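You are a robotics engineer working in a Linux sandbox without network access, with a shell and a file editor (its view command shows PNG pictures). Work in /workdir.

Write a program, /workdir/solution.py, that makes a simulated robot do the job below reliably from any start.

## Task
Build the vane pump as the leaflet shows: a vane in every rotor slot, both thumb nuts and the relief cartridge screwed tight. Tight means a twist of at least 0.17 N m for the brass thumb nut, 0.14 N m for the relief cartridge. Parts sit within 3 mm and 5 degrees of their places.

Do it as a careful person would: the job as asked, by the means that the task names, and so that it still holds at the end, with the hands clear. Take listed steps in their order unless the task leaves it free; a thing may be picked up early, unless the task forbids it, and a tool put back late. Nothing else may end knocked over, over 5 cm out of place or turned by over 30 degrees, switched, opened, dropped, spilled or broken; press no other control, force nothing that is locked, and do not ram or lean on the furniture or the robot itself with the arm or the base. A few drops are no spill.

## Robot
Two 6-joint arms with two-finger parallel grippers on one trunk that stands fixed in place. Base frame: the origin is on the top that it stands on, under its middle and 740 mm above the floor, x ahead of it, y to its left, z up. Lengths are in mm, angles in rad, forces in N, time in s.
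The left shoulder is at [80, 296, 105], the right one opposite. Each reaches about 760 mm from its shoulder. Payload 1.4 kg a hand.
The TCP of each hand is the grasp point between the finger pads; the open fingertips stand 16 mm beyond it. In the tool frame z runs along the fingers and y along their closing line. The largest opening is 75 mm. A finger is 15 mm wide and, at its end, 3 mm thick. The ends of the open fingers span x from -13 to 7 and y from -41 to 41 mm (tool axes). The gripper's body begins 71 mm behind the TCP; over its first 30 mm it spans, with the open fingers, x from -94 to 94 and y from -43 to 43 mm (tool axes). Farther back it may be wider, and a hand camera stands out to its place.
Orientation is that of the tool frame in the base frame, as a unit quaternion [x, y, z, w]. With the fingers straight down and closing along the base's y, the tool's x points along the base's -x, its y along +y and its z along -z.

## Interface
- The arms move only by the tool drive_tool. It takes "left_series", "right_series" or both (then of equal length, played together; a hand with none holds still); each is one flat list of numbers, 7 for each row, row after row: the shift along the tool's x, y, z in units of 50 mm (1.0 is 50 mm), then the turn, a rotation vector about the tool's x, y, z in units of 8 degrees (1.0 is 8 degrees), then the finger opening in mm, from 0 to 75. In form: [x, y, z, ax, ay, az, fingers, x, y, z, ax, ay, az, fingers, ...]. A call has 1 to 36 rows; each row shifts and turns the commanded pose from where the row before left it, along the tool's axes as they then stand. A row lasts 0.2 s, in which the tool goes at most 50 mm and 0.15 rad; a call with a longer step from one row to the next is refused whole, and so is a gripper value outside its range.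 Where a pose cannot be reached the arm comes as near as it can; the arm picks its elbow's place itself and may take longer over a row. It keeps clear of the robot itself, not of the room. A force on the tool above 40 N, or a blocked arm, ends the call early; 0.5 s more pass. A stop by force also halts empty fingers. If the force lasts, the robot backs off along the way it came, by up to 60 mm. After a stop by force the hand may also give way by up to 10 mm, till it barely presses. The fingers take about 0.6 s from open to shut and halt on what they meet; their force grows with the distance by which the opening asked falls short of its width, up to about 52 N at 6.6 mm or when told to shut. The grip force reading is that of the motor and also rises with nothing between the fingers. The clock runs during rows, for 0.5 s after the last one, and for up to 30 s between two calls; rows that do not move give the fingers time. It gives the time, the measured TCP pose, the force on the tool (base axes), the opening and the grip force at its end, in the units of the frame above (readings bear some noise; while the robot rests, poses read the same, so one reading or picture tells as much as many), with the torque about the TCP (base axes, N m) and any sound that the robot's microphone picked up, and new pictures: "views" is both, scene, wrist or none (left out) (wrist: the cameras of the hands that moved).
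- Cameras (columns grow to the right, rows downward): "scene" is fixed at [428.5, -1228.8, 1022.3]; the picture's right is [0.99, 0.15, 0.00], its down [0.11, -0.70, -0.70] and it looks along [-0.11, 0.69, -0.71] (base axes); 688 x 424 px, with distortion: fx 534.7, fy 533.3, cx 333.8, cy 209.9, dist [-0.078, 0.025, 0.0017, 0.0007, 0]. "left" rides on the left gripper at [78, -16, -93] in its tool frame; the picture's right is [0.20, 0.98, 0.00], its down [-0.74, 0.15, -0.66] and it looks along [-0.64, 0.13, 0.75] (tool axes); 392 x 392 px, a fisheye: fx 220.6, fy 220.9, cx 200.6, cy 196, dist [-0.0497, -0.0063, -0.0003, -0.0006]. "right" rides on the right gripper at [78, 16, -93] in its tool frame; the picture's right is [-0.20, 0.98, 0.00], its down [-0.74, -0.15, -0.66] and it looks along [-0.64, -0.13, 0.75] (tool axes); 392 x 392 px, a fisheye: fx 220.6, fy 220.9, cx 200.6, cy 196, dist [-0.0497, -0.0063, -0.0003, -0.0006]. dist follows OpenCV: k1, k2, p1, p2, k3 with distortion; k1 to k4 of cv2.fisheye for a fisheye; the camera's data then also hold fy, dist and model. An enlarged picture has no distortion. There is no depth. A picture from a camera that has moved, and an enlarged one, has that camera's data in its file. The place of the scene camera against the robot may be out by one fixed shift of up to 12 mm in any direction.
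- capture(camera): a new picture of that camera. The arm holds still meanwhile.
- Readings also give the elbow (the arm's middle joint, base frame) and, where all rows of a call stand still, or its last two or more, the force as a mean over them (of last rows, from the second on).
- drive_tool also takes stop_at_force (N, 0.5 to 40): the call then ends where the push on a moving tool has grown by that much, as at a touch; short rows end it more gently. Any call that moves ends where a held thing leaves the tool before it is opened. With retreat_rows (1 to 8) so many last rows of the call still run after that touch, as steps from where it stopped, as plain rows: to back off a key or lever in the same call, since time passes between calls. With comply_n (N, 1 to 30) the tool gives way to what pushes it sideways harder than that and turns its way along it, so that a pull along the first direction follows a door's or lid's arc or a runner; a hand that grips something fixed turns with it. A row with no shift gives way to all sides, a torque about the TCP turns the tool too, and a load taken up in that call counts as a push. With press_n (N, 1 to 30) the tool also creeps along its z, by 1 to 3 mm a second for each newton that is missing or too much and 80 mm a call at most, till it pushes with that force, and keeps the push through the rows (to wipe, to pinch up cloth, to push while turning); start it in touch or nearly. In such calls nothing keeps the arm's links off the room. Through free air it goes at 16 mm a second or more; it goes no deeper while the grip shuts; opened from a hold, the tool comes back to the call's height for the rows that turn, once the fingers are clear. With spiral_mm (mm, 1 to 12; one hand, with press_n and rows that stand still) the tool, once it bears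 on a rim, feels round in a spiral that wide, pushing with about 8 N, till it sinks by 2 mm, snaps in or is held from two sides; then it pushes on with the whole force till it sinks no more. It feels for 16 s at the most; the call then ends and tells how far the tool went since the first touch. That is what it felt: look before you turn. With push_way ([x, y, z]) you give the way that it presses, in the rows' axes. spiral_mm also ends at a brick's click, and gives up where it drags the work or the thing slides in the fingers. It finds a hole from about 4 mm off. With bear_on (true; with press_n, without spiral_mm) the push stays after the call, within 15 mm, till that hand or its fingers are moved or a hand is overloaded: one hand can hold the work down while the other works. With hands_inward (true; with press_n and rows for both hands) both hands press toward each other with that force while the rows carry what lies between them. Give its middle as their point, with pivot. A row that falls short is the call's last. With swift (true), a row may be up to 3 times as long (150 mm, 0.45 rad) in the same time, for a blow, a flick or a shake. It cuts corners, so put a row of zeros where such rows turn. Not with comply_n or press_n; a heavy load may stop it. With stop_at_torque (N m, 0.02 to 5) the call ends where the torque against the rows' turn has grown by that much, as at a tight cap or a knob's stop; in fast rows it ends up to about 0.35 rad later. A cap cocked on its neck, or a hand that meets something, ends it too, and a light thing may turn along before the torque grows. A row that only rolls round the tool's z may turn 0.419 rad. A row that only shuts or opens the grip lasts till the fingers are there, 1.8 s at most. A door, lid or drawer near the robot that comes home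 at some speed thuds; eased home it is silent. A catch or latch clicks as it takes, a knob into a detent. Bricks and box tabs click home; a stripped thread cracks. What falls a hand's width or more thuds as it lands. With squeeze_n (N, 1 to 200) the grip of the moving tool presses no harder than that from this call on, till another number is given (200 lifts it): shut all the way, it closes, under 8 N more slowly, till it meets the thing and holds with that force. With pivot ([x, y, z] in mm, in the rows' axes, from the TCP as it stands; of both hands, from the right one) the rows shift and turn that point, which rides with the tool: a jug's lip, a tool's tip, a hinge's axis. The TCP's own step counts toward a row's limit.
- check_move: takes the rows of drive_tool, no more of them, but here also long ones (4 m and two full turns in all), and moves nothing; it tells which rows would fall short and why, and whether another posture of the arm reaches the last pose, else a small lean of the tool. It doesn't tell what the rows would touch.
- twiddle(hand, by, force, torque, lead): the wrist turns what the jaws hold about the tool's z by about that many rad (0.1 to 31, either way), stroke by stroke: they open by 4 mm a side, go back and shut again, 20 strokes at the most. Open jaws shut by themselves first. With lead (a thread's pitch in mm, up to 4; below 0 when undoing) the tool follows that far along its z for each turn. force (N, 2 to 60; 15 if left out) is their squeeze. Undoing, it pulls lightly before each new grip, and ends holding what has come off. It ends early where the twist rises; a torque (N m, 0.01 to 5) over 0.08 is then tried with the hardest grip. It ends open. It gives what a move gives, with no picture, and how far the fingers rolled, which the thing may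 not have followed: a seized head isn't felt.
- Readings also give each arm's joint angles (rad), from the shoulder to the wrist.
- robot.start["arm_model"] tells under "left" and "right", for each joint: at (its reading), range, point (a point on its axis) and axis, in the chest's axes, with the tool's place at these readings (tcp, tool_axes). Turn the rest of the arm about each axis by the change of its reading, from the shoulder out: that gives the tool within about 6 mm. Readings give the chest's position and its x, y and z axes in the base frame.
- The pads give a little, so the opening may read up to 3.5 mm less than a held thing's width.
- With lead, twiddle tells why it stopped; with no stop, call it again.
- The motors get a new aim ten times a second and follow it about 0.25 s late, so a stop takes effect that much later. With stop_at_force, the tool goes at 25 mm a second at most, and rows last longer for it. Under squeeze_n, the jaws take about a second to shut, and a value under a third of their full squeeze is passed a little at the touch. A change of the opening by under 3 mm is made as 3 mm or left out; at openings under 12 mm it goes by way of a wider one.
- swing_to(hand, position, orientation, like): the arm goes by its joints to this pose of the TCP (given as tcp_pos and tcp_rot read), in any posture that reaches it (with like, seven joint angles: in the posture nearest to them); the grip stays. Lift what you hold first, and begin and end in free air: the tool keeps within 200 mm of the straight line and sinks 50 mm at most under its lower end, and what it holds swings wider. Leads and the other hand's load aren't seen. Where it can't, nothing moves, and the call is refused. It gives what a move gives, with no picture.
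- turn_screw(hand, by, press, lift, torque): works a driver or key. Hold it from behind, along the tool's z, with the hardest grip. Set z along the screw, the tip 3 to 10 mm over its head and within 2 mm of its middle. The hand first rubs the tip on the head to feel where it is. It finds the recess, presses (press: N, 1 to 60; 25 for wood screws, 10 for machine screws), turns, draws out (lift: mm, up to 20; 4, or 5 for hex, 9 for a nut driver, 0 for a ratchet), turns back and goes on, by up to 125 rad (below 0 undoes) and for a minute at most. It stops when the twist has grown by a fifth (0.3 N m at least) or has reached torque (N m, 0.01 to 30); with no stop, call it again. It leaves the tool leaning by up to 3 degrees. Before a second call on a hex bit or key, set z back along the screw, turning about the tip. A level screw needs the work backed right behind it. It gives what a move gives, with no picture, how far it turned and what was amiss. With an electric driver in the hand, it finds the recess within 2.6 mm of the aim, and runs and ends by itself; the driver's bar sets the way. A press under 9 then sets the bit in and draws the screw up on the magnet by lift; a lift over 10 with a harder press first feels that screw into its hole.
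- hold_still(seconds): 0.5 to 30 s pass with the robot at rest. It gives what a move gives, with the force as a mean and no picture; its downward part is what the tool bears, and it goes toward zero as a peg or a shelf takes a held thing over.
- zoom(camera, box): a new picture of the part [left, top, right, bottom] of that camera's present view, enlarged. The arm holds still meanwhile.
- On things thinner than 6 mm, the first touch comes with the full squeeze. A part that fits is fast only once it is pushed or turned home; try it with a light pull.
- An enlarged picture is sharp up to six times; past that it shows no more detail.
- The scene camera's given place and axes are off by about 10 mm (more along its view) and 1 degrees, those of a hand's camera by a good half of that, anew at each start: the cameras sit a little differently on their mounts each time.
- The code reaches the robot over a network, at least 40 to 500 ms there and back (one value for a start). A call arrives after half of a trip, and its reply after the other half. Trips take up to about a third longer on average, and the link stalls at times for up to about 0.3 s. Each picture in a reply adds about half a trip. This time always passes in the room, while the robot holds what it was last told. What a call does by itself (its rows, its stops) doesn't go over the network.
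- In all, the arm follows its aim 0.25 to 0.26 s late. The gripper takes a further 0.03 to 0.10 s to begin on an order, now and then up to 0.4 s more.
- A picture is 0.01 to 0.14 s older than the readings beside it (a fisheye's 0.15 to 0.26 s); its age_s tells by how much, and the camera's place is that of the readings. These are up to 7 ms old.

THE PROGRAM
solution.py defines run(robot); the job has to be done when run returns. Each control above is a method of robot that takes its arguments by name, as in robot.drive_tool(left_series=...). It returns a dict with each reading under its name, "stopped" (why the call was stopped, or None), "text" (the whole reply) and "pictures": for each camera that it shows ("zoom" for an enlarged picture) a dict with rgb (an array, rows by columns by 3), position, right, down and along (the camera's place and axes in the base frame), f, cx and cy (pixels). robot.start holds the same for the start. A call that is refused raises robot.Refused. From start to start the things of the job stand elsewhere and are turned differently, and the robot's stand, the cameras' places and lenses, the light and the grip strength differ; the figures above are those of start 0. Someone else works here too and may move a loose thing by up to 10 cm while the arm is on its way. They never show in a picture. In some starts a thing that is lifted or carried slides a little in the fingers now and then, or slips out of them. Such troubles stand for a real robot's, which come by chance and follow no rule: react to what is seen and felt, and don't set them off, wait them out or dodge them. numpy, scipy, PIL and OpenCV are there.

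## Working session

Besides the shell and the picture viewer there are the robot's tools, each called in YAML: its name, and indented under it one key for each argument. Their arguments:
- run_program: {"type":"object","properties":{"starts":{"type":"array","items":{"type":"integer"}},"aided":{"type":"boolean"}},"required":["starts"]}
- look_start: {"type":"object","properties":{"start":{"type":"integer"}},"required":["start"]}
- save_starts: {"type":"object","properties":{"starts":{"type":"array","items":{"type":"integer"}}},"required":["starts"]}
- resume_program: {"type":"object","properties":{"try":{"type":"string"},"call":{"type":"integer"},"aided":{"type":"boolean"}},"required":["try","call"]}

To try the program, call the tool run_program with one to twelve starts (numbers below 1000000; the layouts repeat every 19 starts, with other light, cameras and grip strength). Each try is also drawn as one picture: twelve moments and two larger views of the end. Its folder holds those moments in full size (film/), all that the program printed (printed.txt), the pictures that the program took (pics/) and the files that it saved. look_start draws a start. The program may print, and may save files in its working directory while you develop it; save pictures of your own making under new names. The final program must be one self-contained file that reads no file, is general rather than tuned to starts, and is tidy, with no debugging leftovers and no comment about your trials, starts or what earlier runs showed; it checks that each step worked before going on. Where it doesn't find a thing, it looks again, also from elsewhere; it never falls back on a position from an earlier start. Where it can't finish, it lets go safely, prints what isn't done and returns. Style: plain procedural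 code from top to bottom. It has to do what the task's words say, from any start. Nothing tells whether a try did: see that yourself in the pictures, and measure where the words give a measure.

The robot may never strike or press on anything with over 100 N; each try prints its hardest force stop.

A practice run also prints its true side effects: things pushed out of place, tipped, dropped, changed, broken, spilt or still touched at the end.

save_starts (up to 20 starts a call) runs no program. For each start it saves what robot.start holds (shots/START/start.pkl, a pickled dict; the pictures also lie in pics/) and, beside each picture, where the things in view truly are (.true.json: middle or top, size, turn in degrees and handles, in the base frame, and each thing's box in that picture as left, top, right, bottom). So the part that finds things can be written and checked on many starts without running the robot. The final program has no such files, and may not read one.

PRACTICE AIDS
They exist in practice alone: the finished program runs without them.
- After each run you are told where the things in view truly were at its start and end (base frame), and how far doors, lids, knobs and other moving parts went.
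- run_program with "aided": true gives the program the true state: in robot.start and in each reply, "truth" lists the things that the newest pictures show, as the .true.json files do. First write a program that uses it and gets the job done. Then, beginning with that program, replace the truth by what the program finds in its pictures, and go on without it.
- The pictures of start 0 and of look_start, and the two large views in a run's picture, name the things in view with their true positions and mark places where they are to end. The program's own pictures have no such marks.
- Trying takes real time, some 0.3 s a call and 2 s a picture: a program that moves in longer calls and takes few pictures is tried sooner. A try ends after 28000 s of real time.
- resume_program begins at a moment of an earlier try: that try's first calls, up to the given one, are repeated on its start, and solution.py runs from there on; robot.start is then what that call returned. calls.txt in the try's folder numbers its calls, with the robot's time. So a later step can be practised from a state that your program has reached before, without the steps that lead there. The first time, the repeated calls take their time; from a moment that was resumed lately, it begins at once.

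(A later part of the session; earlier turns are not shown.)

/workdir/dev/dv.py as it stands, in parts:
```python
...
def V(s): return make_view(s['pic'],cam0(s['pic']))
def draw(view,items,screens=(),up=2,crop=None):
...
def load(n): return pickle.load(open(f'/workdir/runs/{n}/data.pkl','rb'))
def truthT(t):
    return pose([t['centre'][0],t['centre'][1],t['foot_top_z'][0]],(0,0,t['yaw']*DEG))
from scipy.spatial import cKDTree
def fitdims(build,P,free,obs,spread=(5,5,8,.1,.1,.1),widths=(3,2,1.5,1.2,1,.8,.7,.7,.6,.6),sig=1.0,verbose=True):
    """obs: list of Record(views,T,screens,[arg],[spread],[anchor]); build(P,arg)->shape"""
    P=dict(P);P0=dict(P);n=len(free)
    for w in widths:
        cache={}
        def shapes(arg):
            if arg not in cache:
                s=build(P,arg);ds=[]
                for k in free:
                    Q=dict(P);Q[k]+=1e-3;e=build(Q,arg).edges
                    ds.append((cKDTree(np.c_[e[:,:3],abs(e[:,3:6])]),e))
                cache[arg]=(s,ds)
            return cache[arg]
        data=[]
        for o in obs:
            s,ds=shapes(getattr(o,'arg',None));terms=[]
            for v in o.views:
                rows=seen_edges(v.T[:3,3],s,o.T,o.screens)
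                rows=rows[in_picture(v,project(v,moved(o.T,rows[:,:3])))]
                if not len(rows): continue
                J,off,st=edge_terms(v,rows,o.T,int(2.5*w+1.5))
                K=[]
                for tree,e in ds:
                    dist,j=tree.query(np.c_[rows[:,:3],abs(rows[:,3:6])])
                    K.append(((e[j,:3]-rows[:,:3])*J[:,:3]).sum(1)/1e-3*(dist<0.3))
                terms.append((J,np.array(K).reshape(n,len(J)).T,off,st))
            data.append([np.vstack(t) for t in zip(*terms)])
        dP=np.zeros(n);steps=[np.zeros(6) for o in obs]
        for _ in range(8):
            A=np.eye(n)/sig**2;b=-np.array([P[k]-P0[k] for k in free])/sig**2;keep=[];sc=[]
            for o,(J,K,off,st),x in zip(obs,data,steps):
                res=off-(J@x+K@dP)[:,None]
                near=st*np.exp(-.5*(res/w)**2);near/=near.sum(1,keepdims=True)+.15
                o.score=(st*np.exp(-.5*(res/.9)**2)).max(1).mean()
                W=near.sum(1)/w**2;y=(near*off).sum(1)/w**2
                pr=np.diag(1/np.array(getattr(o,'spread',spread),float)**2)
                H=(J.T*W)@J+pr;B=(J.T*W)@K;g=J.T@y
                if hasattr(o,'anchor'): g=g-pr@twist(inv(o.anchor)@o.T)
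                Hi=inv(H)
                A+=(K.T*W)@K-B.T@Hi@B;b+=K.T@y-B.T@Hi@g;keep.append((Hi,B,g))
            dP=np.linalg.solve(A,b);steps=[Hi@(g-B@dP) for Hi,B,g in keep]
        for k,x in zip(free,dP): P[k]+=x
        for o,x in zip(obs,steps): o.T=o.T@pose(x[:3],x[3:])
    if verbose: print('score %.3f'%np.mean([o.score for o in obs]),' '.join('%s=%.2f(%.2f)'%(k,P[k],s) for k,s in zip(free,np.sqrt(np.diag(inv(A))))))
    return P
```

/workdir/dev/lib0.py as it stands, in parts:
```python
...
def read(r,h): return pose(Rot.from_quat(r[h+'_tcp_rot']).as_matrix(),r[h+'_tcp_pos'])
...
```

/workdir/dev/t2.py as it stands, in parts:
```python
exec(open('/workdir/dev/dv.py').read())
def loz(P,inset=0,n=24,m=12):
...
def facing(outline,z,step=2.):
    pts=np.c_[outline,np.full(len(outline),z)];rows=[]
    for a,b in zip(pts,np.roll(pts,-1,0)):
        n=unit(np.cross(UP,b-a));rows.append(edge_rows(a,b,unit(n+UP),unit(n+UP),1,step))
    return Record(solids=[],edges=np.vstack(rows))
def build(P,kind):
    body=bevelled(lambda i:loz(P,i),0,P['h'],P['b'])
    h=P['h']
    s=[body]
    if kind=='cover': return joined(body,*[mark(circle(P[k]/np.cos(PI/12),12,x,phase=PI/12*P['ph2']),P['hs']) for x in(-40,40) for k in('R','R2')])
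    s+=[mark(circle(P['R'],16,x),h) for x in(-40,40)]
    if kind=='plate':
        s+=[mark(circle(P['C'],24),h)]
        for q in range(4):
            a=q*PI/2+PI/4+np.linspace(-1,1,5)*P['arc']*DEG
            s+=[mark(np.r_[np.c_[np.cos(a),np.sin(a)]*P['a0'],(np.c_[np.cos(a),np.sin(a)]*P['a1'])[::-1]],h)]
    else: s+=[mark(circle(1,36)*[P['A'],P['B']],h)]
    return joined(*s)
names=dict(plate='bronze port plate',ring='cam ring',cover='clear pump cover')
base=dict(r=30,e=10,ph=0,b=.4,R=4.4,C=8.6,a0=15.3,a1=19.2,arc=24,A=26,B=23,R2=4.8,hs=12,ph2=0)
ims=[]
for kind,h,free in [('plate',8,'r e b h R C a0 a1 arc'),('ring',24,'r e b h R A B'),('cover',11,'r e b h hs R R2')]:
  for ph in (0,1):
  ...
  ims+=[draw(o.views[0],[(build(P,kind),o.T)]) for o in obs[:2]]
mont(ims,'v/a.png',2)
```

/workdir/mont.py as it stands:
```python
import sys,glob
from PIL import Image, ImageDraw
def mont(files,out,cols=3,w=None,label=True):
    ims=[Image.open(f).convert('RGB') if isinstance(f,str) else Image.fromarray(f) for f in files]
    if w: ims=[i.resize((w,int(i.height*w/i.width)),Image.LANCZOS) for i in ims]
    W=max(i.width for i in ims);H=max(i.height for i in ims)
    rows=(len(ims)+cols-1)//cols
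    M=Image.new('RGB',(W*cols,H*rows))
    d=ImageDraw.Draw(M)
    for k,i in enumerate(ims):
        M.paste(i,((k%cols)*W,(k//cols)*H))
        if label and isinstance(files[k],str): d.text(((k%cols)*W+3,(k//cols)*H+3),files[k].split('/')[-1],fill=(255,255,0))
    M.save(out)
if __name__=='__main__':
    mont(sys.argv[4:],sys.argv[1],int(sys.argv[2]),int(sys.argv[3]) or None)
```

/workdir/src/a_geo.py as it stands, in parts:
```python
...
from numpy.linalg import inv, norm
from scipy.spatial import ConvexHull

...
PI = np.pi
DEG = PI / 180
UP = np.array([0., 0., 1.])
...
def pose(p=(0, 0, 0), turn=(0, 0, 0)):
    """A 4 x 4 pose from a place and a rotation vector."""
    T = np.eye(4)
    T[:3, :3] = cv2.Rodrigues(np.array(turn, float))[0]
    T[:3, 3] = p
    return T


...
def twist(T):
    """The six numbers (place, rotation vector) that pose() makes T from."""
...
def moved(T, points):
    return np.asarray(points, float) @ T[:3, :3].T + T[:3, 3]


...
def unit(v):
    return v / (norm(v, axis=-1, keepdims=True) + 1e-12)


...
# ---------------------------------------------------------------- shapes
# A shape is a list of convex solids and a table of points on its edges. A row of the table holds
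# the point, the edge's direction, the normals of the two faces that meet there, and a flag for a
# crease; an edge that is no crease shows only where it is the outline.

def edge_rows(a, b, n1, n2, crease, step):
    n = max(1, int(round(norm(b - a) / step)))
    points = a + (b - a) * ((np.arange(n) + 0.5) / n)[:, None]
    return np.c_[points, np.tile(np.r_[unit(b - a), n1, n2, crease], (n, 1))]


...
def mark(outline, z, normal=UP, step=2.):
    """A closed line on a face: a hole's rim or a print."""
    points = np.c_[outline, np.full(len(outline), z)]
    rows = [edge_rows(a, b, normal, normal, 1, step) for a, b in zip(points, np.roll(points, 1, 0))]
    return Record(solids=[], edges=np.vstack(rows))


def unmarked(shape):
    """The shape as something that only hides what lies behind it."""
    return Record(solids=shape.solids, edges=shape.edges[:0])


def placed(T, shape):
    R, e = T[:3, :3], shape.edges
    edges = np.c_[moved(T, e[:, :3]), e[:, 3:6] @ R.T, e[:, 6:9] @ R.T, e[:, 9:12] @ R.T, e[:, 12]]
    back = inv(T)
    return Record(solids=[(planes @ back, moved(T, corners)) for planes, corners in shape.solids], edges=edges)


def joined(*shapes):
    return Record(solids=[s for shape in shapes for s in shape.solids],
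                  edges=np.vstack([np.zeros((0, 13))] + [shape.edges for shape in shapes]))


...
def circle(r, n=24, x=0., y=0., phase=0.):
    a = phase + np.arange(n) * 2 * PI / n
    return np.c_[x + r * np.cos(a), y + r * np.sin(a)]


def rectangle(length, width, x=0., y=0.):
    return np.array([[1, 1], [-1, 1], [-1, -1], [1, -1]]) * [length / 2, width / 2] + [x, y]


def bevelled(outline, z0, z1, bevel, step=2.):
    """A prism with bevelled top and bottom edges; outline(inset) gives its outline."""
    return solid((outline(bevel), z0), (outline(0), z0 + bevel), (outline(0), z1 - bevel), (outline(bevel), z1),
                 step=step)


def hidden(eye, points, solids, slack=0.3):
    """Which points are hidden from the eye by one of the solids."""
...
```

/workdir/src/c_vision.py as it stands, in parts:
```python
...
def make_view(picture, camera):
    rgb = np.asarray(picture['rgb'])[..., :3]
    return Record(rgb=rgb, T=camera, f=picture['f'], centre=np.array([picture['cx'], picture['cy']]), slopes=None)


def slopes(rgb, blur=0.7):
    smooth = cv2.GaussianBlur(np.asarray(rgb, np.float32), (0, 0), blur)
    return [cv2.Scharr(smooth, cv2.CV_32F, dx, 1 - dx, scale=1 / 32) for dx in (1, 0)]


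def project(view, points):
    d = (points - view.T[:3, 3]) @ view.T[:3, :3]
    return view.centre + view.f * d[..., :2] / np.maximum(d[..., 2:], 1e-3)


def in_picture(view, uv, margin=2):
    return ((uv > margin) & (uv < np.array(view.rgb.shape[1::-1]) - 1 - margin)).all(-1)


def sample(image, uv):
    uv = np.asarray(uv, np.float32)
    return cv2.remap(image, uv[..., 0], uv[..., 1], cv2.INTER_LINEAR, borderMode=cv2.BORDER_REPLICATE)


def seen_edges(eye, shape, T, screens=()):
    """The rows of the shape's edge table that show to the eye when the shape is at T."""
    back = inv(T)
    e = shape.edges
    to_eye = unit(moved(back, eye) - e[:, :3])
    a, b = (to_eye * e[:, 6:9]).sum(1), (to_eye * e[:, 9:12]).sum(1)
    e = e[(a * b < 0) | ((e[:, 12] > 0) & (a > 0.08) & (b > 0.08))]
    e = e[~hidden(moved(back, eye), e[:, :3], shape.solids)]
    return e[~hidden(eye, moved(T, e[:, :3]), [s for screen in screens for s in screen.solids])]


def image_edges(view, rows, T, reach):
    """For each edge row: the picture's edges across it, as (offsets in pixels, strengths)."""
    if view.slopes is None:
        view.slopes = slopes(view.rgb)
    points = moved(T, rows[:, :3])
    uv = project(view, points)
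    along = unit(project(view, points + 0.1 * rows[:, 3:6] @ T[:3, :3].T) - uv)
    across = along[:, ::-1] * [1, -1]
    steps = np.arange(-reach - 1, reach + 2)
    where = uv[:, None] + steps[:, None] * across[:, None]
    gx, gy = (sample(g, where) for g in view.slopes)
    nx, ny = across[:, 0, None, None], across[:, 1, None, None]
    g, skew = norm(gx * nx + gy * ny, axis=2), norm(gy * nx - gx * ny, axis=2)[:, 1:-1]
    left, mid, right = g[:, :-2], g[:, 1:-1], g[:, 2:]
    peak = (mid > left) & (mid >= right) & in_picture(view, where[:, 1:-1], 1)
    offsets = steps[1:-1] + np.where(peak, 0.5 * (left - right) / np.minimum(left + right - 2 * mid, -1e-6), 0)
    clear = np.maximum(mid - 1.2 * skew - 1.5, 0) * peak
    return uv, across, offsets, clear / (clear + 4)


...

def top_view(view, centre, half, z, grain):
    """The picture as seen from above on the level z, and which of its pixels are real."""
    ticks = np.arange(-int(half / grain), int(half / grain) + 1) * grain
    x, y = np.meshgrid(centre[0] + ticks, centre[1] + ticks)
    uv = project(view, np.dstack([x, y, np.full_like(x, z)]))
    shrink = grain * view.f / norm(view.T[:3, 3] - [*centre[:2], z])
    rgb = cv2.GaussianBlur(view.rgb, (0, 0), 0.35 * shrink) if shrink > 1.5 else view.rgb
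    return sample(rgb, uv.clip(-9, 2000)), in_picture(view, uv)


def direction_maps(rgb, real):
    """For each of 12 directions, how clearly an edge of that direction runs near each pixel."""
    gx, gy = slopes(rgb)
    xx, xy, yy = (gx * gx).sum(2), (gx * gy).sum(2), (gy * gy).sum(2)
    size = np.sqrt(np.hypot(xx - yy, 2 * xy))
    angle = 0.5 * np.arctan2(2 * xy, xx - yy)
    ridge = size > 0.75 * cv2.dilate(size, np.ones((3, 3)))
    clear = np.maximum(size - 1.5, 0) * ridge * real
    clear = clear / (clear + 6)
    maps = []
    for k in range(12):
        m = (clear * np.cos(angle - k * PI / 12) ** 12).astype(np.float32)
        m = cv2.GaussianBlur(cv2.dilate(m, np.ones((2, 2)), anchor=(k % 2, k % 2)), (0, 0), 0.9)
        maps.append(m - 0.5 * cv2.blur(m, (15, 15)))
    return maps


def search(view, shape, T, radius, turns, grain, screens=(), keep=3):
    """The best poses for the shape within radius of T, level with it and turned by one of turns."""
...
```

```bash
cd /workdir; python3 - <<'E'
import re
s=open('src/a_geo.py').read()
s=s.replace("from scipy.spatial import ConvexHull","from scipy.spatial import ConvexHull, cKDTree")
s=s.replace("""# A shape is a list of convex solids and a table of points on its edges. A row of the table holds
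# the point, the edge's direction, the normals of the two faces that meet there, and a flag for a
# crease; an edge that is no crease shows only where it is the outline.""","""# A shape is a list of convex solids and a table of short pieces of its edges. A row of the table
# holds the piece's middle, the way to its end, the normals of the two faces that meet there, and a
# flag for a crease; an edge that is no crease shows only where it is the outline.""")
s=s.replace("np.r_[unit(b - a), n1, n2, crease]","np.r_[(b - a) / (2 * n), n1, n2, crease]")
open('src/a_geo.py','w').write(s)
s=open('src/c_vision.py').read()
a=s.index('def image_edges');b=s.index('def top_view')
new='''def picture_edges(view):
    """The edge points of the picture, with their normals and how clear each is (0 to 1)."""
    if view.edges is None:
        size, angle = slopes(view.rgb)
        j, i = np.nonzero((size > 2.2) & (size > 0.3 * cv2.dilate(size, np.ones((5, 5)))))
        uv, normals = np.c_[i, j].astype(float), np.c_[np.cos(angle[j, i]), np.sin(angle[j, i])]
        left, right = (sample(size, (uv + s * normals)) for s in (-1, 1))
        mid = size[j, i]
        peak = (mid > left) & (mid >= right) & in_picture(view, uv)
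        uv += normals * (0.5 * (left - right) / np.minimum(left + right - 2 * mid, -1e-6))[:, None]
        clear = (mid[peak] - 2) / (mid[peak] + 2)
        view.edges = Record(uv=uv[peak], normals=normals[peak], clear=clear, tree=cKDTree(uv[peak]))
    return view.edges


def pair_edges(view, rows, T, reach):
    """Pairs the edge rows of a shape at T with the picture's edge points within reach pixels."""
    points = moved(T, rows[:, :3])
    uv = project(view, points)
    along = project(view, points + rows[:, 3:6] @ T[:3, :3].T) - uv
    half = norm(along, axis=1)
    across = unit(along[:, ::-1] * [1, -1])
    edges = picture_edges(view)
    lists = edges.tree.query_ball_point(uv, np.hypot(half, reach))
    i = np.repeat(np.arange(len(uv)), [len(near) for near in lists])
    j = np.concatenate([[], *lists]).astype(int)
    d = edges.uv[j] - uv[i]
    agree = (edges.normals[j] * across[i]).sum(1) ** 2
    keep = (abs((d * along[i]).sum(1)) <= half[i] ** 2) & (agree > 0.8)
    i, j, d, agree = i[keep], j[keep], d[keep], agree[keep]
    to_camera = inv(view.T) @ T
    c = moved(to_camera, rows[:, :3])
    pull = np.c_[across, -(across * c[:, :2]).sum(1) / c[:, 2]] * view.f / c[:, 2:] @ to_camera[:3, :3]
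    return Record(J=np.c_[pull, np.cross(rows[:, :3], pull)], length=2 * half, row=i, point=j,
                  offset=(d * across[i]).sum(1), clear=edges.clear[j] * np.minimum(1, 8 * (agree - 0.8)))


def pair_weights(pairs, moves, width):
    """How much each pair counts once the rows have moved across themselves by so many pixels."""
    near = np.exp(-0.5 * ((pairs.offset - moves[pairs.row]) / width) ** 2)
    weights = pairs.clear * near / (np.bincount(pairs.point, near)[pairs.point] + 0.15)
    claimed = np.bincount(pairs.row, weights, len(moves))
    return weights / np.maximum(claimed / (pairs.length + 0.5), 1)[pairs.row]


def fit(views, shape, T, spread, screens=(), widths=(5, 3, 2, 1.3, 0.9, 0.7), anchor=None):
    """Moves the shape from T till its edges lie on those of the views.

    spread is how far (mm and rad, in the shape's axes) it may plausibly be from the anchor, or
    from T. The result holds the pose and its covariance, the length in pixels of the edges that
    should show, and the share of them that was found.
    """
    anchor = T if anchor is None else anchor
    prior = np.diag(1 / np.asarray(spread, float) ** 2)
    result = Record(T=T, score=0., length=0., cov=inv(prior))
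    for width in widths:
        paired = []
        for view in views:
            rows = seen_edges(view.T[:3, 3], shape, T, screens)
            rows = rows[in_picture(view, project(view, moved(T, rows[:, :3])))]
            if len(rows):
                paired.append(pair_edges(view, rows, T, 3 * width + 1))
        if not paired:
            return result
        length = sum(pairs.length.sum() for pairs in paired)
        noise = width ** 2 * max(5., length / 150)
        away, step = twist(inv(anchor) @ T), np.zeros(6)
        for _ in range(6):
            info, push = prior, -prior @ away
            for pairs in paired:
                weights = pair_weights(pairs, pairs.J @ step, width) / noise
                info = info + (pairs.J.T * np.bincount(pairs.row, weights, len(pairs.J))) @ pairs.J
                push = push + pairs.J.T @ np.bincount(pairs.row, weights * pairs.offset, len(pairs.J))
            step = np.linalg.solve(info, push)
        T = T @ pose(step[:3], step[3:])
        found = sum(pair_weights(pairs, pairs.J @ step, 0.6).sum() for pairs in paired)
        result = Record(T=T, score=found / length, length=length, cov=inv(info))
    return result


'''
s=s[:a]+new+s[b:]
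s=s.replace("slopes=None)","edges=None)")
a=s.index('def slopes');b=s.index('def project')
s=s[:a]+'''def slopes(rgb):
    """How steeply the colour changes at each pixel, and in which direction."""
    smooth = cv2.GaussianBlur(np.asarray(rgb, np.float32), (0, 0), 0.7)
    gx, gy = (cv2.Scharr(smooth, cv2.CV_32F, dx, 1 - dx, scale=1 / 32) for dx in (1, 0))
    xx, xy, yy = (gx * gx).sum(2), (gx * gy).sum(2), (gy * gy).sum(2)
    return np.sqrt(np.hypot(xx - yy, 2 * xy)), 0.5 * np.arctan2(2 * xy, xx - yy)


'''+s[b:]
a=s.index('def sample');b=s.index('def seen_edges')
s=s[:a]+'''def sample(image, uv):
    """The image's values at a list or a grid of places."""
    uv = np.asarray(uv, np.float32)
    if uv.ndim == 2:
        grid = np.resize(uv, (len(uv) // 1000 + 1, 1000, 2))
        return sample(image, grid).reshape(-1, *image.shape[2:])[:len(uv)]
    return cv2.remap(image, uv[..., 0], uv[..., 1], cv2.INTER_LINEAR, borderMode=cv2.BORDER_REPLICATE)


'''+s[b:]
s=s.replace('''    gx, gy = slopes(rgb)
    xx, xy, yy = (gx * gx).sum(2), (gx * gy).sum(2), (gy * gy).sum(2)
    size = np.sqrt(np.hypot(xx - yy, 2 * xy))
    angle = 0.5 * np.arctan2(2 * xy, xx - yy)
''','''    size, angle = slopes(rgb)
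''')
open('src/c_vision.py','w').write(s)
s=open('dev/dv.py').read()
s=s[:s.index('from scipy.spatial import cKDTree')]
s+='''
def fitdims(build,P,free,obs,spread=(5,5,8,.1,.1,.1),widths=(3,2,1.5,1.2,1,.8,.7,.7,.6,.6),sig=1.0,verbose=True):
    """obs: list of Record(views,T,screens,[arg],[spread],[anchor]); build(P,arg)->shape"""
    P=dict(P);P0=dict(P);n=len(free)
    for w in widths:
        cache={}
        def shapes(arg):
            if arg not in cache:
                s=build(P,arg);ds=[]
                for k in free:
                    Q=dict(P);Q[k]+=1e-3;e=build(Q,arg).edges
                    ds.append((cKDTree(np.c_[e[:,:3],abs(unit(e[:,3:6]))]),e))
                cache[arg]=(s,ds)
            return cache[arg]
        data=[]
        for o in obs:
            s,ds=shapes(getattr(o,'arg',None));terms=[]
            for v in o.views:
                rows=seen_edges(v.T[:3,3],s,o.T,o.screens)
                rows=rows[in_picture(v,project(v,moved(o.T,rows[:,:3])))]
                if not len(rows): continue
                p=pair_edges(v,rows,o.T,3*w+1)
                K=[]
                for tree,e in ds:
                    dist,j=tree.query(np.c_[rows[:,:3],abs(unit(rows[:,3:6]))])
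                    K.append(((e[j,:3]-rows[:,:3])*p.J[:,:3]).sum(1)/1e-3*(dist<0.05))
                p.K=np.array(K).reshape(n,len(rows)).T;terms.append(p)
            data.append(terms)
        dP=np.zeros(n);steps=[np.zeros(6) for o in obs]
        for _ in range(8):
            A=np.eye(n)/sig**2;b=-np.array([P[k]-P0[k] for k in free])/sig**2;keep=[]
            for o,terms,x in zip(obs,data,steps):
                pr=np.diag(1/np.array(getattr(o,'spread',spread),float)**2)
                H=pr.copy();B=np.zeros((6,n));g=np.zeros(6);fo=0;L=1e-6
                if hasattr(o,'anchor'): g=g-pr@twist(inv(o.anchor)@o.T)
                for p in terms:
                    J,K=p.J,p.K;mv=J@x+K@dP;wt=pair_weights(p,mv,w)/w**2/5
                    fo+=pair_weights(p,mv,.6).sum();L+=p.length.sum()
                    W=np.bincount(p.row,wt,len(J));y=np.bincount(p.row,wt*p.offset,len(J))
                    H+=(J.T*W)@J;B+=(J.T*W)@K;g+=J.T@y;A+=(K.T*W)@K;b+=K.T@y
                o.score=fo/L;Hi=inv(H)
                A-=B.T@Hi@B;b-=B.T@Hi@g;keep.append((Hi,B,g))
            dP=np.linalg.solve(A,b);steps=[Hi@(g-B@dP) for Hi,B,g in keep]
        for k,x in zip(free,dP): P[k]+=x
        for o,x in zip(obs,steps): o.T=o.T@pose(x[:3],x[3:])
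    if verbose: print('score %.3f'%np.mean([o.score for o in obs]),' '.join('%s=%.2f(%.2f)'%(k,P[k],s) for k,s in zip(free,np.sqrt(np.diag(inv(A))))))
    return P
'''
open('dev/dv.py','w').write(s)
s=open('dev/t2.py').read()
s=s.replace("s+=[mark(circle(P['R'],16,x),h) for x in(-40,40)]","s+=[mark(circle(P['R'],16,x),h) for x in(-40,40)]+[facing(circle(P['Ri'],16,x),h-P['R']+P['Ri']) for x in(-40,40)]")
s=s.replace("s+=[mark(circle(P['C'],24),h)]","s+=[mark(circle(P['C'],24),h),facing(circle(P['Ci'],24),h-P['C']+P['Ci'])]")
s=s.replace("else: s+=[mark(circle(1,36)*[P['A'],P['B']],h)]","else: s+=[mark(circle(1,36)*[P['A'],P['B']],h),facing(circle(1,36)*[P['A']-P['c'],P['B']-P['c']],h-P['c'])]")
s=s.replace("base=dict(r=30,e=10,ph=0,b=.4,R=4.4,C=8.6,a0=15.3,a1=19.2,arc=24,A=26,B=23,R2=4.8,hs=12,ph2=0)","base=dict(r=30.3,e=10.8,ph=0,b=.5,R=4.5,Ri=3.4,C=8.8,Ci=7.8,c=1,a0=15.7,a1=19.8,arc=24,A=26.5,B=23.5,R2=4.8,hs=12,ph2=0)")
s=s.replace("'r e b h R C a0 a1 arc'","'r e b h R Ri C Ci a0 a1 arc'").replace("'r e b h R A B'","'r e b h R Ri A B c'")
s=s.replace("mont(ims,'v/a.png',2)","mont(ims[::2]+ims[5:],'v/a.png',2)")
open('dev/t2.py','w').write(s)
E
python3 dev/t2.py
```

```text
score 0.519 r=29.76(0.02) e=10.81(0.02) b=0.45(0.01) h=8.39(0.07) R=4.46(0.01) Ri=3.40(1.00) C=8.75(0.02) Ci=7.80(1.00) a0=15.47(0.01) a1=19.51(0.02) arc=24.03(0.06)
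score 0.515 r=30.67(0.02) e=11.73(0.02) b=0.42(0.01) h=8.51(0.07) R=3.65(0.02) Ri=3.40(1.00) C=9.01(0.02) Ci=7.80(1.00) a0=15.92(0.02) a1=20.08(0.02) arc=24.03(0.06)
[[-2.0, -4.8, 3.0], [-2.0, -4.2, 3.6], [-2.0, -4.2, 3.5], [-1.7, -4.7, 3.9], [-2.7, 0.8, -1.4], [-2.4, 1.6, -0.9], [-1.9, 0.8, -0.9], [-2.8, 0.8, -0.9]]
score 0.525 r=30.73(0.03) e=11.86(0.03) b=0.50(0.01) h=25.55(0.17) R=3.54(0.03) Ri=3.40(1.00) A=27.33(0.03) B=23.88(0.03) c=1.00(1.00)
score 0.524 r=30.81(0.03) e=11.94(0.03) b=0.51(0.01) h=25.59(0.16) R=3.52(0.03) Ri=3.40(1.00) A=27.36(0.03) B=23.91(0.03) c=1.00(1.00)
[[-0.4, -2.4, -3.3], [-0.0, -2.2, -2.6], [0.7, -2.0, -2.7], [0.6, -1.3, -2.6]]
score 0.406 r=30.61(0.03) e=11.67(0.03) b=-0.02(0.02) h=12.03(0.14) hs=12.79(0.15) R=6.23(0.02) R2=5.12(0.02)
score 0.398 r=30.73(0.03) e=11.77(0.03) b=-0.01(0.02) h=12.04(0.14) hs=12.90(0.14) R=6.28(0.02) R2=5.07(0.02)
[[0.7, -5.4, 3.0], [0.4, -4.3, 3.6], [0.3, -4.0, 3.5], [0.2, -4.8, 3.4]]
```

```bash
cd /workdir; python3 - <<'E'
s=open('src/a_geo.py').read()
s=s.replace("""# holds the piece's middle, the way to its end, the normals of the two faces that meet there, and a
# flag for a crease; an edge that is no crease shows only where it is the outline.""","""# holds the piece's middle, the way to its end, the normals of the two faces that meet there, a flag
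# for a crease (other edges show only where they are the outline), and how deep in a hole it lies.""")
s=s.replace("def edge_rows(a, b, n1, n2, crease, step):","def edge_rows(a, b, n1, n2, crease, step, sunk=0.):")
s=s.replace("n1, n2, crease], (n, 1))","n1, n2, crease, sunk], (n, 1))")
s=s.replace("e[:, 12]]","e[:, 12:]]").replace("np.zeros((0, 13))","np.zeros((0, 14))")
s=s.replace('''def unmarked(''','''def hole(rim, foot, z, depth, step=2.):
    """A hole in the level z whose bevel runs from the outline rim down to the outline foot."""
    points, rows = np.c_[foot, np.full(len(foot), z - depth)], []
    for a, b in zip(points, np.roll(points, -1, 0)):
        normal = unit(unit(np.cross(UP, b - a)) + 0.8 * UP)
        rows.append(edge_rows(a, b, normal, normal, 1, step, depth))
    return joined(mark(rim, z, step=step), Record(solids=[], edges=np.vstack(rows)))


def unmarked(''')
open('src/a_geo.py','w').write(s)
s=open('src/c_vision.py').read()
s=s.replace("    e = e[~hidden(moved(back, eye), e[:, :3], shape.solids)]","    e = e[~hidden(moved(back, eye), e[:, :3] + 3 * e[:, 13:] * unit(moved(back, eye) - e[:, :3]), shape.solids)]")
open('src/c_vision.py','w').write(s)
E
cat >> dev/dv.py <<'E'
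def cloud(obs,z,box,grain,fold=False):
    """edge points of all views, back-projected on the level z of the shape; box=(x0,x1,y0,y1)"""
    W=int((box[1]-box[0])/grain);H=int((box[3]-box[2])/grain);acc=np.zeros((H,W),np.float32)
    for o in obs:
        for v in o.views:
            e=picture_edges(v);C=inv(o.T)@v.T
            d=np.c_[(e.uv-v.centre)/v.f,np.ones(len(e.uv))]@C[:3,:3].T
            p=C[:2,3]+d[:,:2]*(z-C[2,3])/d[:,2:]
            if fold: p=abs(p)
            i=((p[:,0]-box[0])/grain).astype(int);j=((box[3]-p[:,1])/grain).astype(int)
            k=(i>=0)&(i<W)&(j>=0)&(j<H);np.add.at(acc,(j[k],i[k]),e.clear[k])
    acc=cv2.GaussianBlur(acc,(0,0),1.0);g=255-(np.clip(acc/np.percentile(acc,99.7),0,1)**.7*255).astype(np.uint8)
    im=np.dstack([g]*3).copy()
    for x in range(int(np.ceil(box[0])),int(box[1])+1):
        i=min(int((x-box[0])/grain),W-1)
        if x%5==0: im[::3,i]=(255,0,0);cv2.putText(im,str(x),(i+2,12),0,.4,(0,0,255))
        else: im[::12,i]=(0,160,255)
    for y in range(int(np.ceil(box[2])),int(box[3])+1):
        j=min(int((box[3]-y)/grain),H-1)
        if y%5==0: im[j,::3]=(255,0,0);cv2.putText(im,str(y),(2,j-2),0,.4,(0,0,255))
        else: im[j,::12]=(0,160,255)
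    return im
E
cat > dev/t2.py <<'E'
exec(open('/workdir/dev/dv.py').read())
def loz(P,inset=0,n=24,m=12):
    pts=np.vstack([circle((P['r']-inset)/np.cos(PI/n),n,phase=PI/n*P['ph']),*[circle((P['e']-inset)/np.cos(PI/m),m,x,phase=PI/m) for x in(-40,40)]])
    return pts[ConvexHull(pts).vertices]
def build(P,kind):
    body=bevelled(lambda i:loz(P,i),0,P['h'],P['b'])
    h=P['h']
    s=[body]
    if kind=='cover': return joined(body,*[mark(circle(P[k]/np.cos(PI/12),12,x,phase=PI/12*P['ph2']),P['hs']) for x in(-40,40) for k in('R','R2')])
    s+=[hole(circle(P['R'],16,x),circle(P['Ri'],16,x),h,1) for x in(-40,40)]
    if kind=='plate':
        s+=[hole(circle(P['C'],24),circle(P['Ci'],24),h,1)]
        for q in range(4):
            a=q*PI/2+PI/4+np.linspace(-1,1,5)*P['arc']*DEG
            s+=[mark(np.r_[np.c_[np.cos(a),np.sin(a)]*P['a0'],(np.c_[np.cos(a),np.sin(a)]*P['a1'])[::-1]],h)]
    else: s+=[hole(circle(1,36)*[P['A'],P['B']],circle(1,36)*[P['A']-P['c'],P['B']-P['c']],h,P['c'])]
    return joined(*s)
names=dict(plate='bronze port plate',ring='cam ring',cover='clear pump cover')
base=dict(r=29.8,e=10.7,ph=0,b=.45,R=4.5,Ri=3.4,C=8.7,Ci=7.7,c=1,a0=15.5,a1=19.5,arc=24,A=26.4,B=23.1,R2=4.9,hs=12.4,ph2=0)
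ims=[]
for kind,h,free in [('plate',8,'r e b h R Ri C Ci a0 a1 arc'),('ring',24,'r e b h R Ri A B c'),('cover',11.6,'r e h hs R R2')]:
    P=dict(base,h=h)
    if kind=='cover': P['R']=6;P['b']=0.01
    obs=[]
    for n in ['007_start1','007_start4','008_start3']:
        d=load(n);tr=d['start']['truth']
        for i,s in enumerate(d['shots']):
            if s['tag']==kind:
                v=V(s);T0=truthT([t for t in tr if t['name']==names[kind]][0]);M=build(P,kind)
                b=search(v,M,T0,30,np.arange(-12,13,3)*DEG,1.0)
                obs.append(Record(views=[v],T=fit([v],M,b[0][1],[5,5,8,.08,.08,.08]).T,screens=[],arg=kind,T0=T0))
    P=fitdims(build,P,free.split(),obs,widths=(1.5,1.2,1,.8,.7,.7,.6,.6))
    print([ (twist(o.T@inv(o.T0))[3:]/DEG).round(1).tolist() for o in obs])
    ims+=[cloud(obs,P['h'] if kind!='cover' else P['hs'],(-1,53,-1,33),0.05,True)]
mont(ims,'v/a.png',1)
E
python3 dev/t2.py
```

```text
score 0.524 r=29.77(0.02) e=10.82(0.02) b=0.45(0.01) h=8.38(0.07) R=4.47(0.01) Ri=3.48(0.02) C=8.76(0.02) Ci=7.74(0.02) a0=15.47(0.01) a1=19.51(0.01) arc=24.03(0.06)
[[-2.3, -4.8, 3.1], [-2.3, -3.9, 3.4], [-1.9, -3.6, 3.5], [-1.7, -4.7, 3.8], [-2.5, 1.2, -1.6], [-1.8, 1.8, -1.1], [-1.5, 0.7, -0.8], [-2.6, 0.5, -0.9]]
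score 0.537 r=29.77(0.02) e=10.88(0.02) b=0.51(0.01) h=25.14(0.17) R=4.47(0.02) Ri=3.46(0.02) A=26.52(0.02) B=23.10(0.02) c=1.02(0.01)
[[0.1, -2.4, -3.2], [0.1, -2.4, -2.6], [0.7, -2.3, -2.9], [0.2, -1.8, -2.7]]
score 0.424 r=29.81(0.03) e=10.78(0.02) h=12.20(0.14) hs=12.31(0.15) R=6.01(0.02) R2=5.01(0.02)
[[0.7, -5.3, 3.0], [-0.4, -4.3, 3.7], [0.6, -2.9, 3.5], [0.9, -4.3, 3.2]]
```

View /workdir/v/a.png

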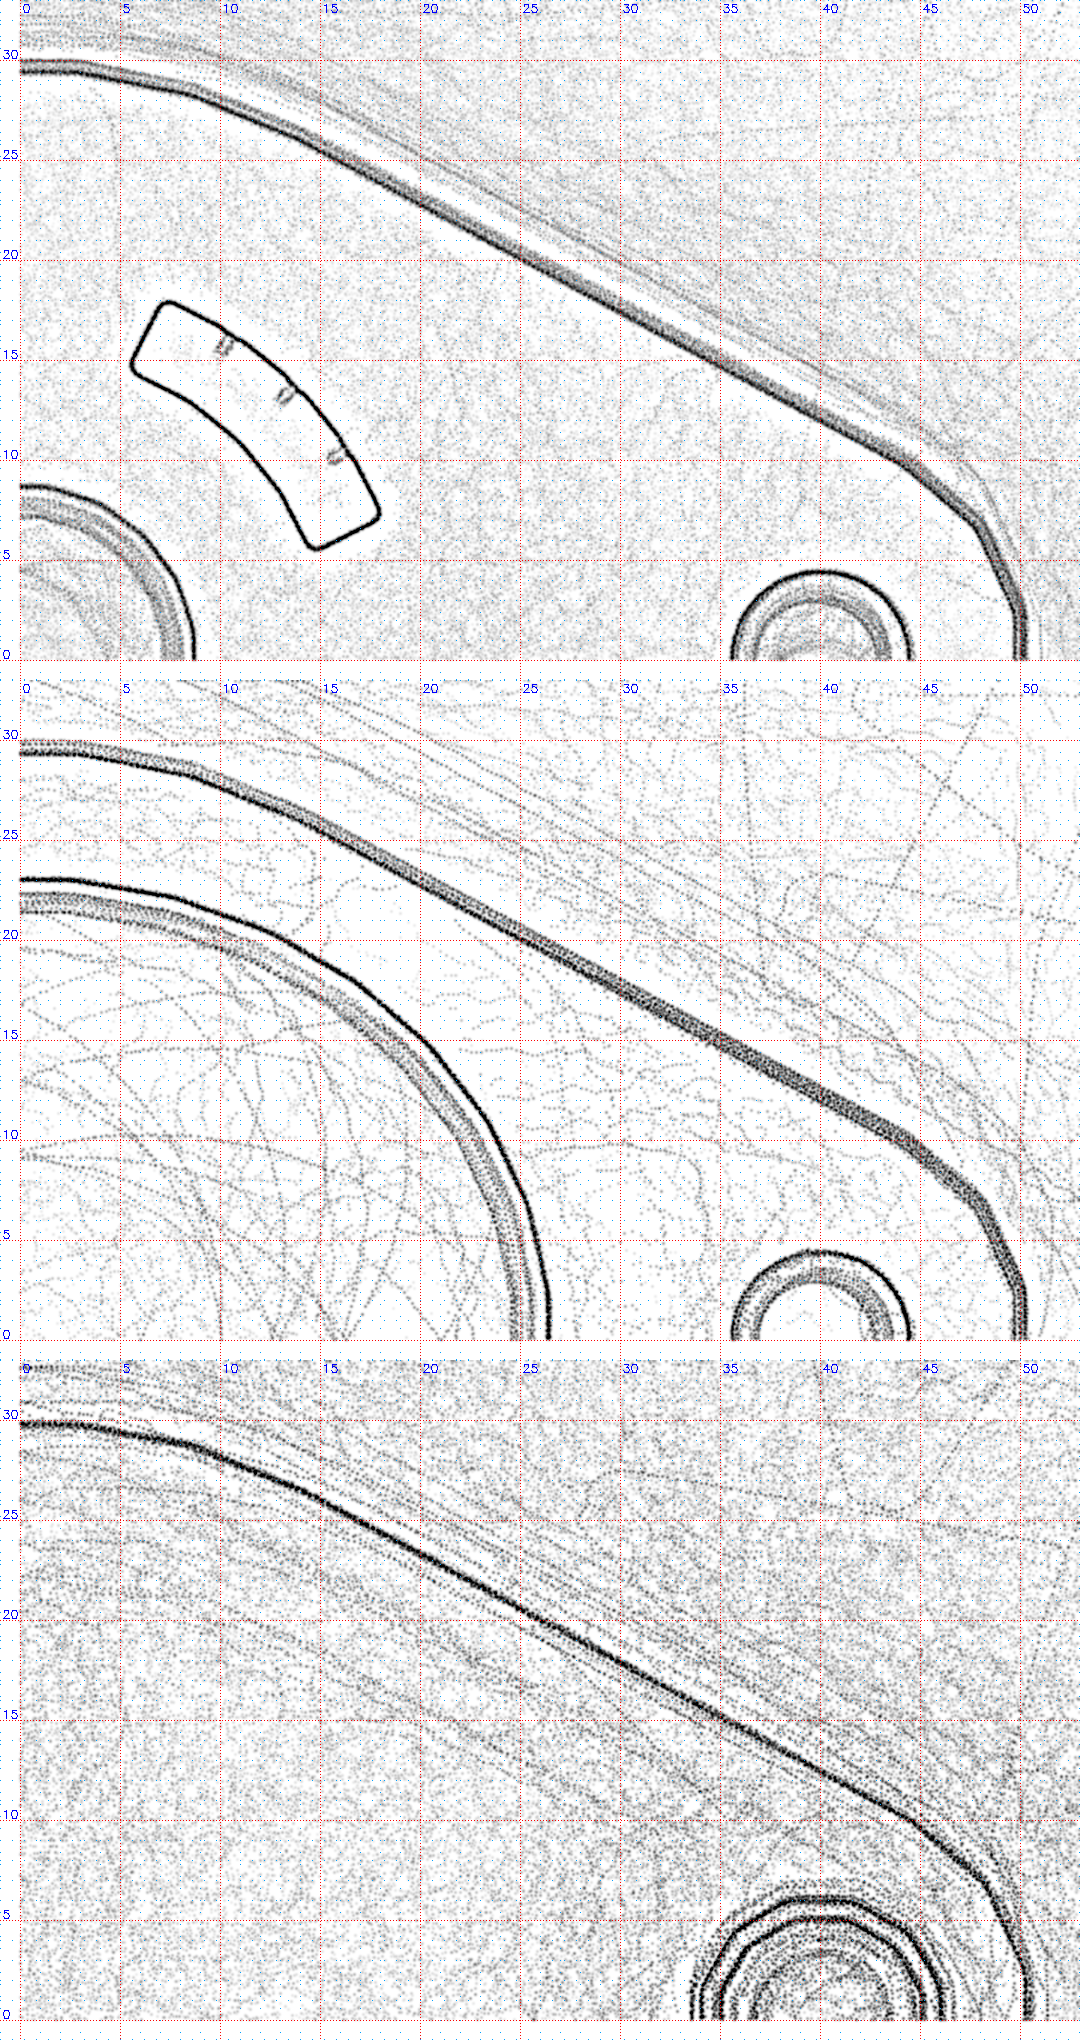

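```bash
cd /workdir; python3 - <<'E'
s=open('src/c_vision.py').read()
s=s.replace("        j, i = np.nonzero((size > 2.2) & (size > 0.3","        grain = max(2., 3 * np.percentile(size[::3, ::3], 35))\n        j, i = np.nonzero((size > grain) & (size > 0.3")
s=s.replace("clear = (mid[peak] - 2) / (mid[peak] + 2)","clear = (mid[peak] - 0.8 * grain) / (mid[peak] + 0.8 * grain)")
open('src/c_vision.py','w').write(s)
E
cat > dev/t3.py <<'E'
exec(open('/workdir/dev/dv.py').read())
def loz(r,e,n=32,m=13):
    a=np.array([13.5,41,66])*DEG
    q=np.r_[np.c_[40+e*np.cos(a),e*np.sin(a)],circle(r,32,phase=PI/32)[5:8]]
    return np.vstack([q*s for s in([1,1],[-1,1],[-1,-1],[1,-1])])
def build(P,arg=None):
    s=[bevelled(lambda i:rectangle(P['L']-2*i,P['W']-2*i,P['cx']),0,P['h0'],P['b0'],3)]
    s+=[bevelled(lambda i:loz(P['r']-i,P['e']-i),P['h0']-1,P['h1'],P['b1'])]
    for x in(-40,40): s+=[bevelled(lambda i:circle(P['rs']-i,16,x),P['h1']-2,P['hs'],P['bs'])]
    s+=[bevelled(lambda i:rectangle(P['sq']-2*i,P['sq']-2*i),P['h1']-2,P['hq'],P['bq'])]
    s+=[bevelled(lambda i:rectangle(P['pl']-2*i,P['pw']-2*i,P['px']),P['h0']-1,P['hp'],P['bp'])]
    s+=[hole(circle(P['R'],24,P['px']),circle(P['Ri'],24,P['px']),P['hp'],1)]
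    return joined(*s)
P=dict(L=200,W=100,cx=22,h0=6,b0=.8,r=32,e=13,h1=36,b1=.8,rs=3,hs=90,bs=.8,sq=10,hq=68,bq=1,pl=34,pw=34,px=89,hp=30,bp=.8,R=7,Ri=6)
PUMP={1:(301,-38,-90),2:(295,-73,-90),9:(290,-68,-90),10:(303,-98,-90),4:(324,-180,-45),18:(324,-180,-45)}
if __name__=='__main__':
  obs=[];M=build(P)
  for n,k in [('007_start1',1),('007_start10',10),('007_start4',4)]:
    d=load(n)
    for i,s in enumerate(d['shots']):
        if s['tag']=='pump':
            v=V(s);T0=pose([*PUMP[k][:2],0],(0,0,PUMP[k][2]*DEG))
            b=search(v,M,T0,35,np.arange(-12,13,3)*DEG,1.5)
            r=fit([v],M,b[0][1],[5,5,8,.08,.08,.08],widths=(8,6,4,3,2,1.5))
            print(n,i,[round(float(x[0]),2) for x in b],'%.2f'%r.score,r.T[:3,3],twist(r.T@inv(T0))[3:]/DEG)
            obs.append(Record(views=[v],T=r.T,screens=[]))
  P=fitdims(build,P,'L W cx h0 r e h1 rs hs sq hq'.split(),obs,widths=(6,5,4,3,3,2,2,1.5,1.2,1,.8),sig=3)
  mont([draw(o.views[0],[(build(P),o.T)]) for o in obs[::3]],'v/a.png',2)
E
python3 dev/t3.py
```

```text
007_start1 12 [0.19, 0.15, 0.15] 0.26 [298.94 -56.1   -0.71] [-1.99 -1.37  2.53]
007_start1 13 [0.17, 0.12, 0.11] 0.21 [299.03 -55.82  -0.1 ] [-2.25 -1.88  2.85]
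007_start1 14 [0.15, 0.13, 0.12] 0.26 [299.32 -54.98   3.9 ] [-1.74 -1.73  2.86]
007_start1 15 [0.15, 0.14, 0.12] 0.24 [301.55 -52.84   5.23] [-1.22 -2.16  3.96]
007_start10 4 [0.11, 0.11, 0.11] 0.12 [ 298.06 -122.76  -10.51] [-2.34 -6.53 -2.53]
007_start10 5 [0.1, 0.09, 0.09] 0.09 [300.32 -76.08   1.77] [1.19 7.54 0.28]
007_start10 6 [0.08, 0.08, 0.06] 0.09 [300.81 -65.55 -10.38] [ 3.58 -3.19 -0.03]
007_start10 7 [0.1, 0.1, 0.09] 0.20 [ 293.53 -142.4     1.28] [-7.07 -1.45 -0.35]
007_start4 12 [0.3, 0.18, 0.16] 0.22 [ 328.72 -190.02   -4.38] [-0.14 -0.28 -1.61]
007_start4 13 [0.3, 0.17, 0.15] 0.23 [ 328.4  -184.77   -5.56] [-0.62  0.61 -0.72]
007_start4 14 [0.21, 0.16, 0.14] 0.23 [ 327.69 -180.57   -7.44] [-2.6  -2.2  -2.05]
007_start4 15 [0.19, 0.13, 0.12] 0.29 [ 320.13 -180.27   -6.36] [-1.96 -2.26 -1.66]
score 0.332 L=193.28(0.19) W=96.62(0.07) cx=24.02(0.09) h0=5.47(0.13) r=33.33(0.02) e=14.24(0.02) h1=37.64(0.10) rs=2.92(0.01) hs=86.37(0.13) sq=8.80(0.03) hq=65.65(0.12)
```

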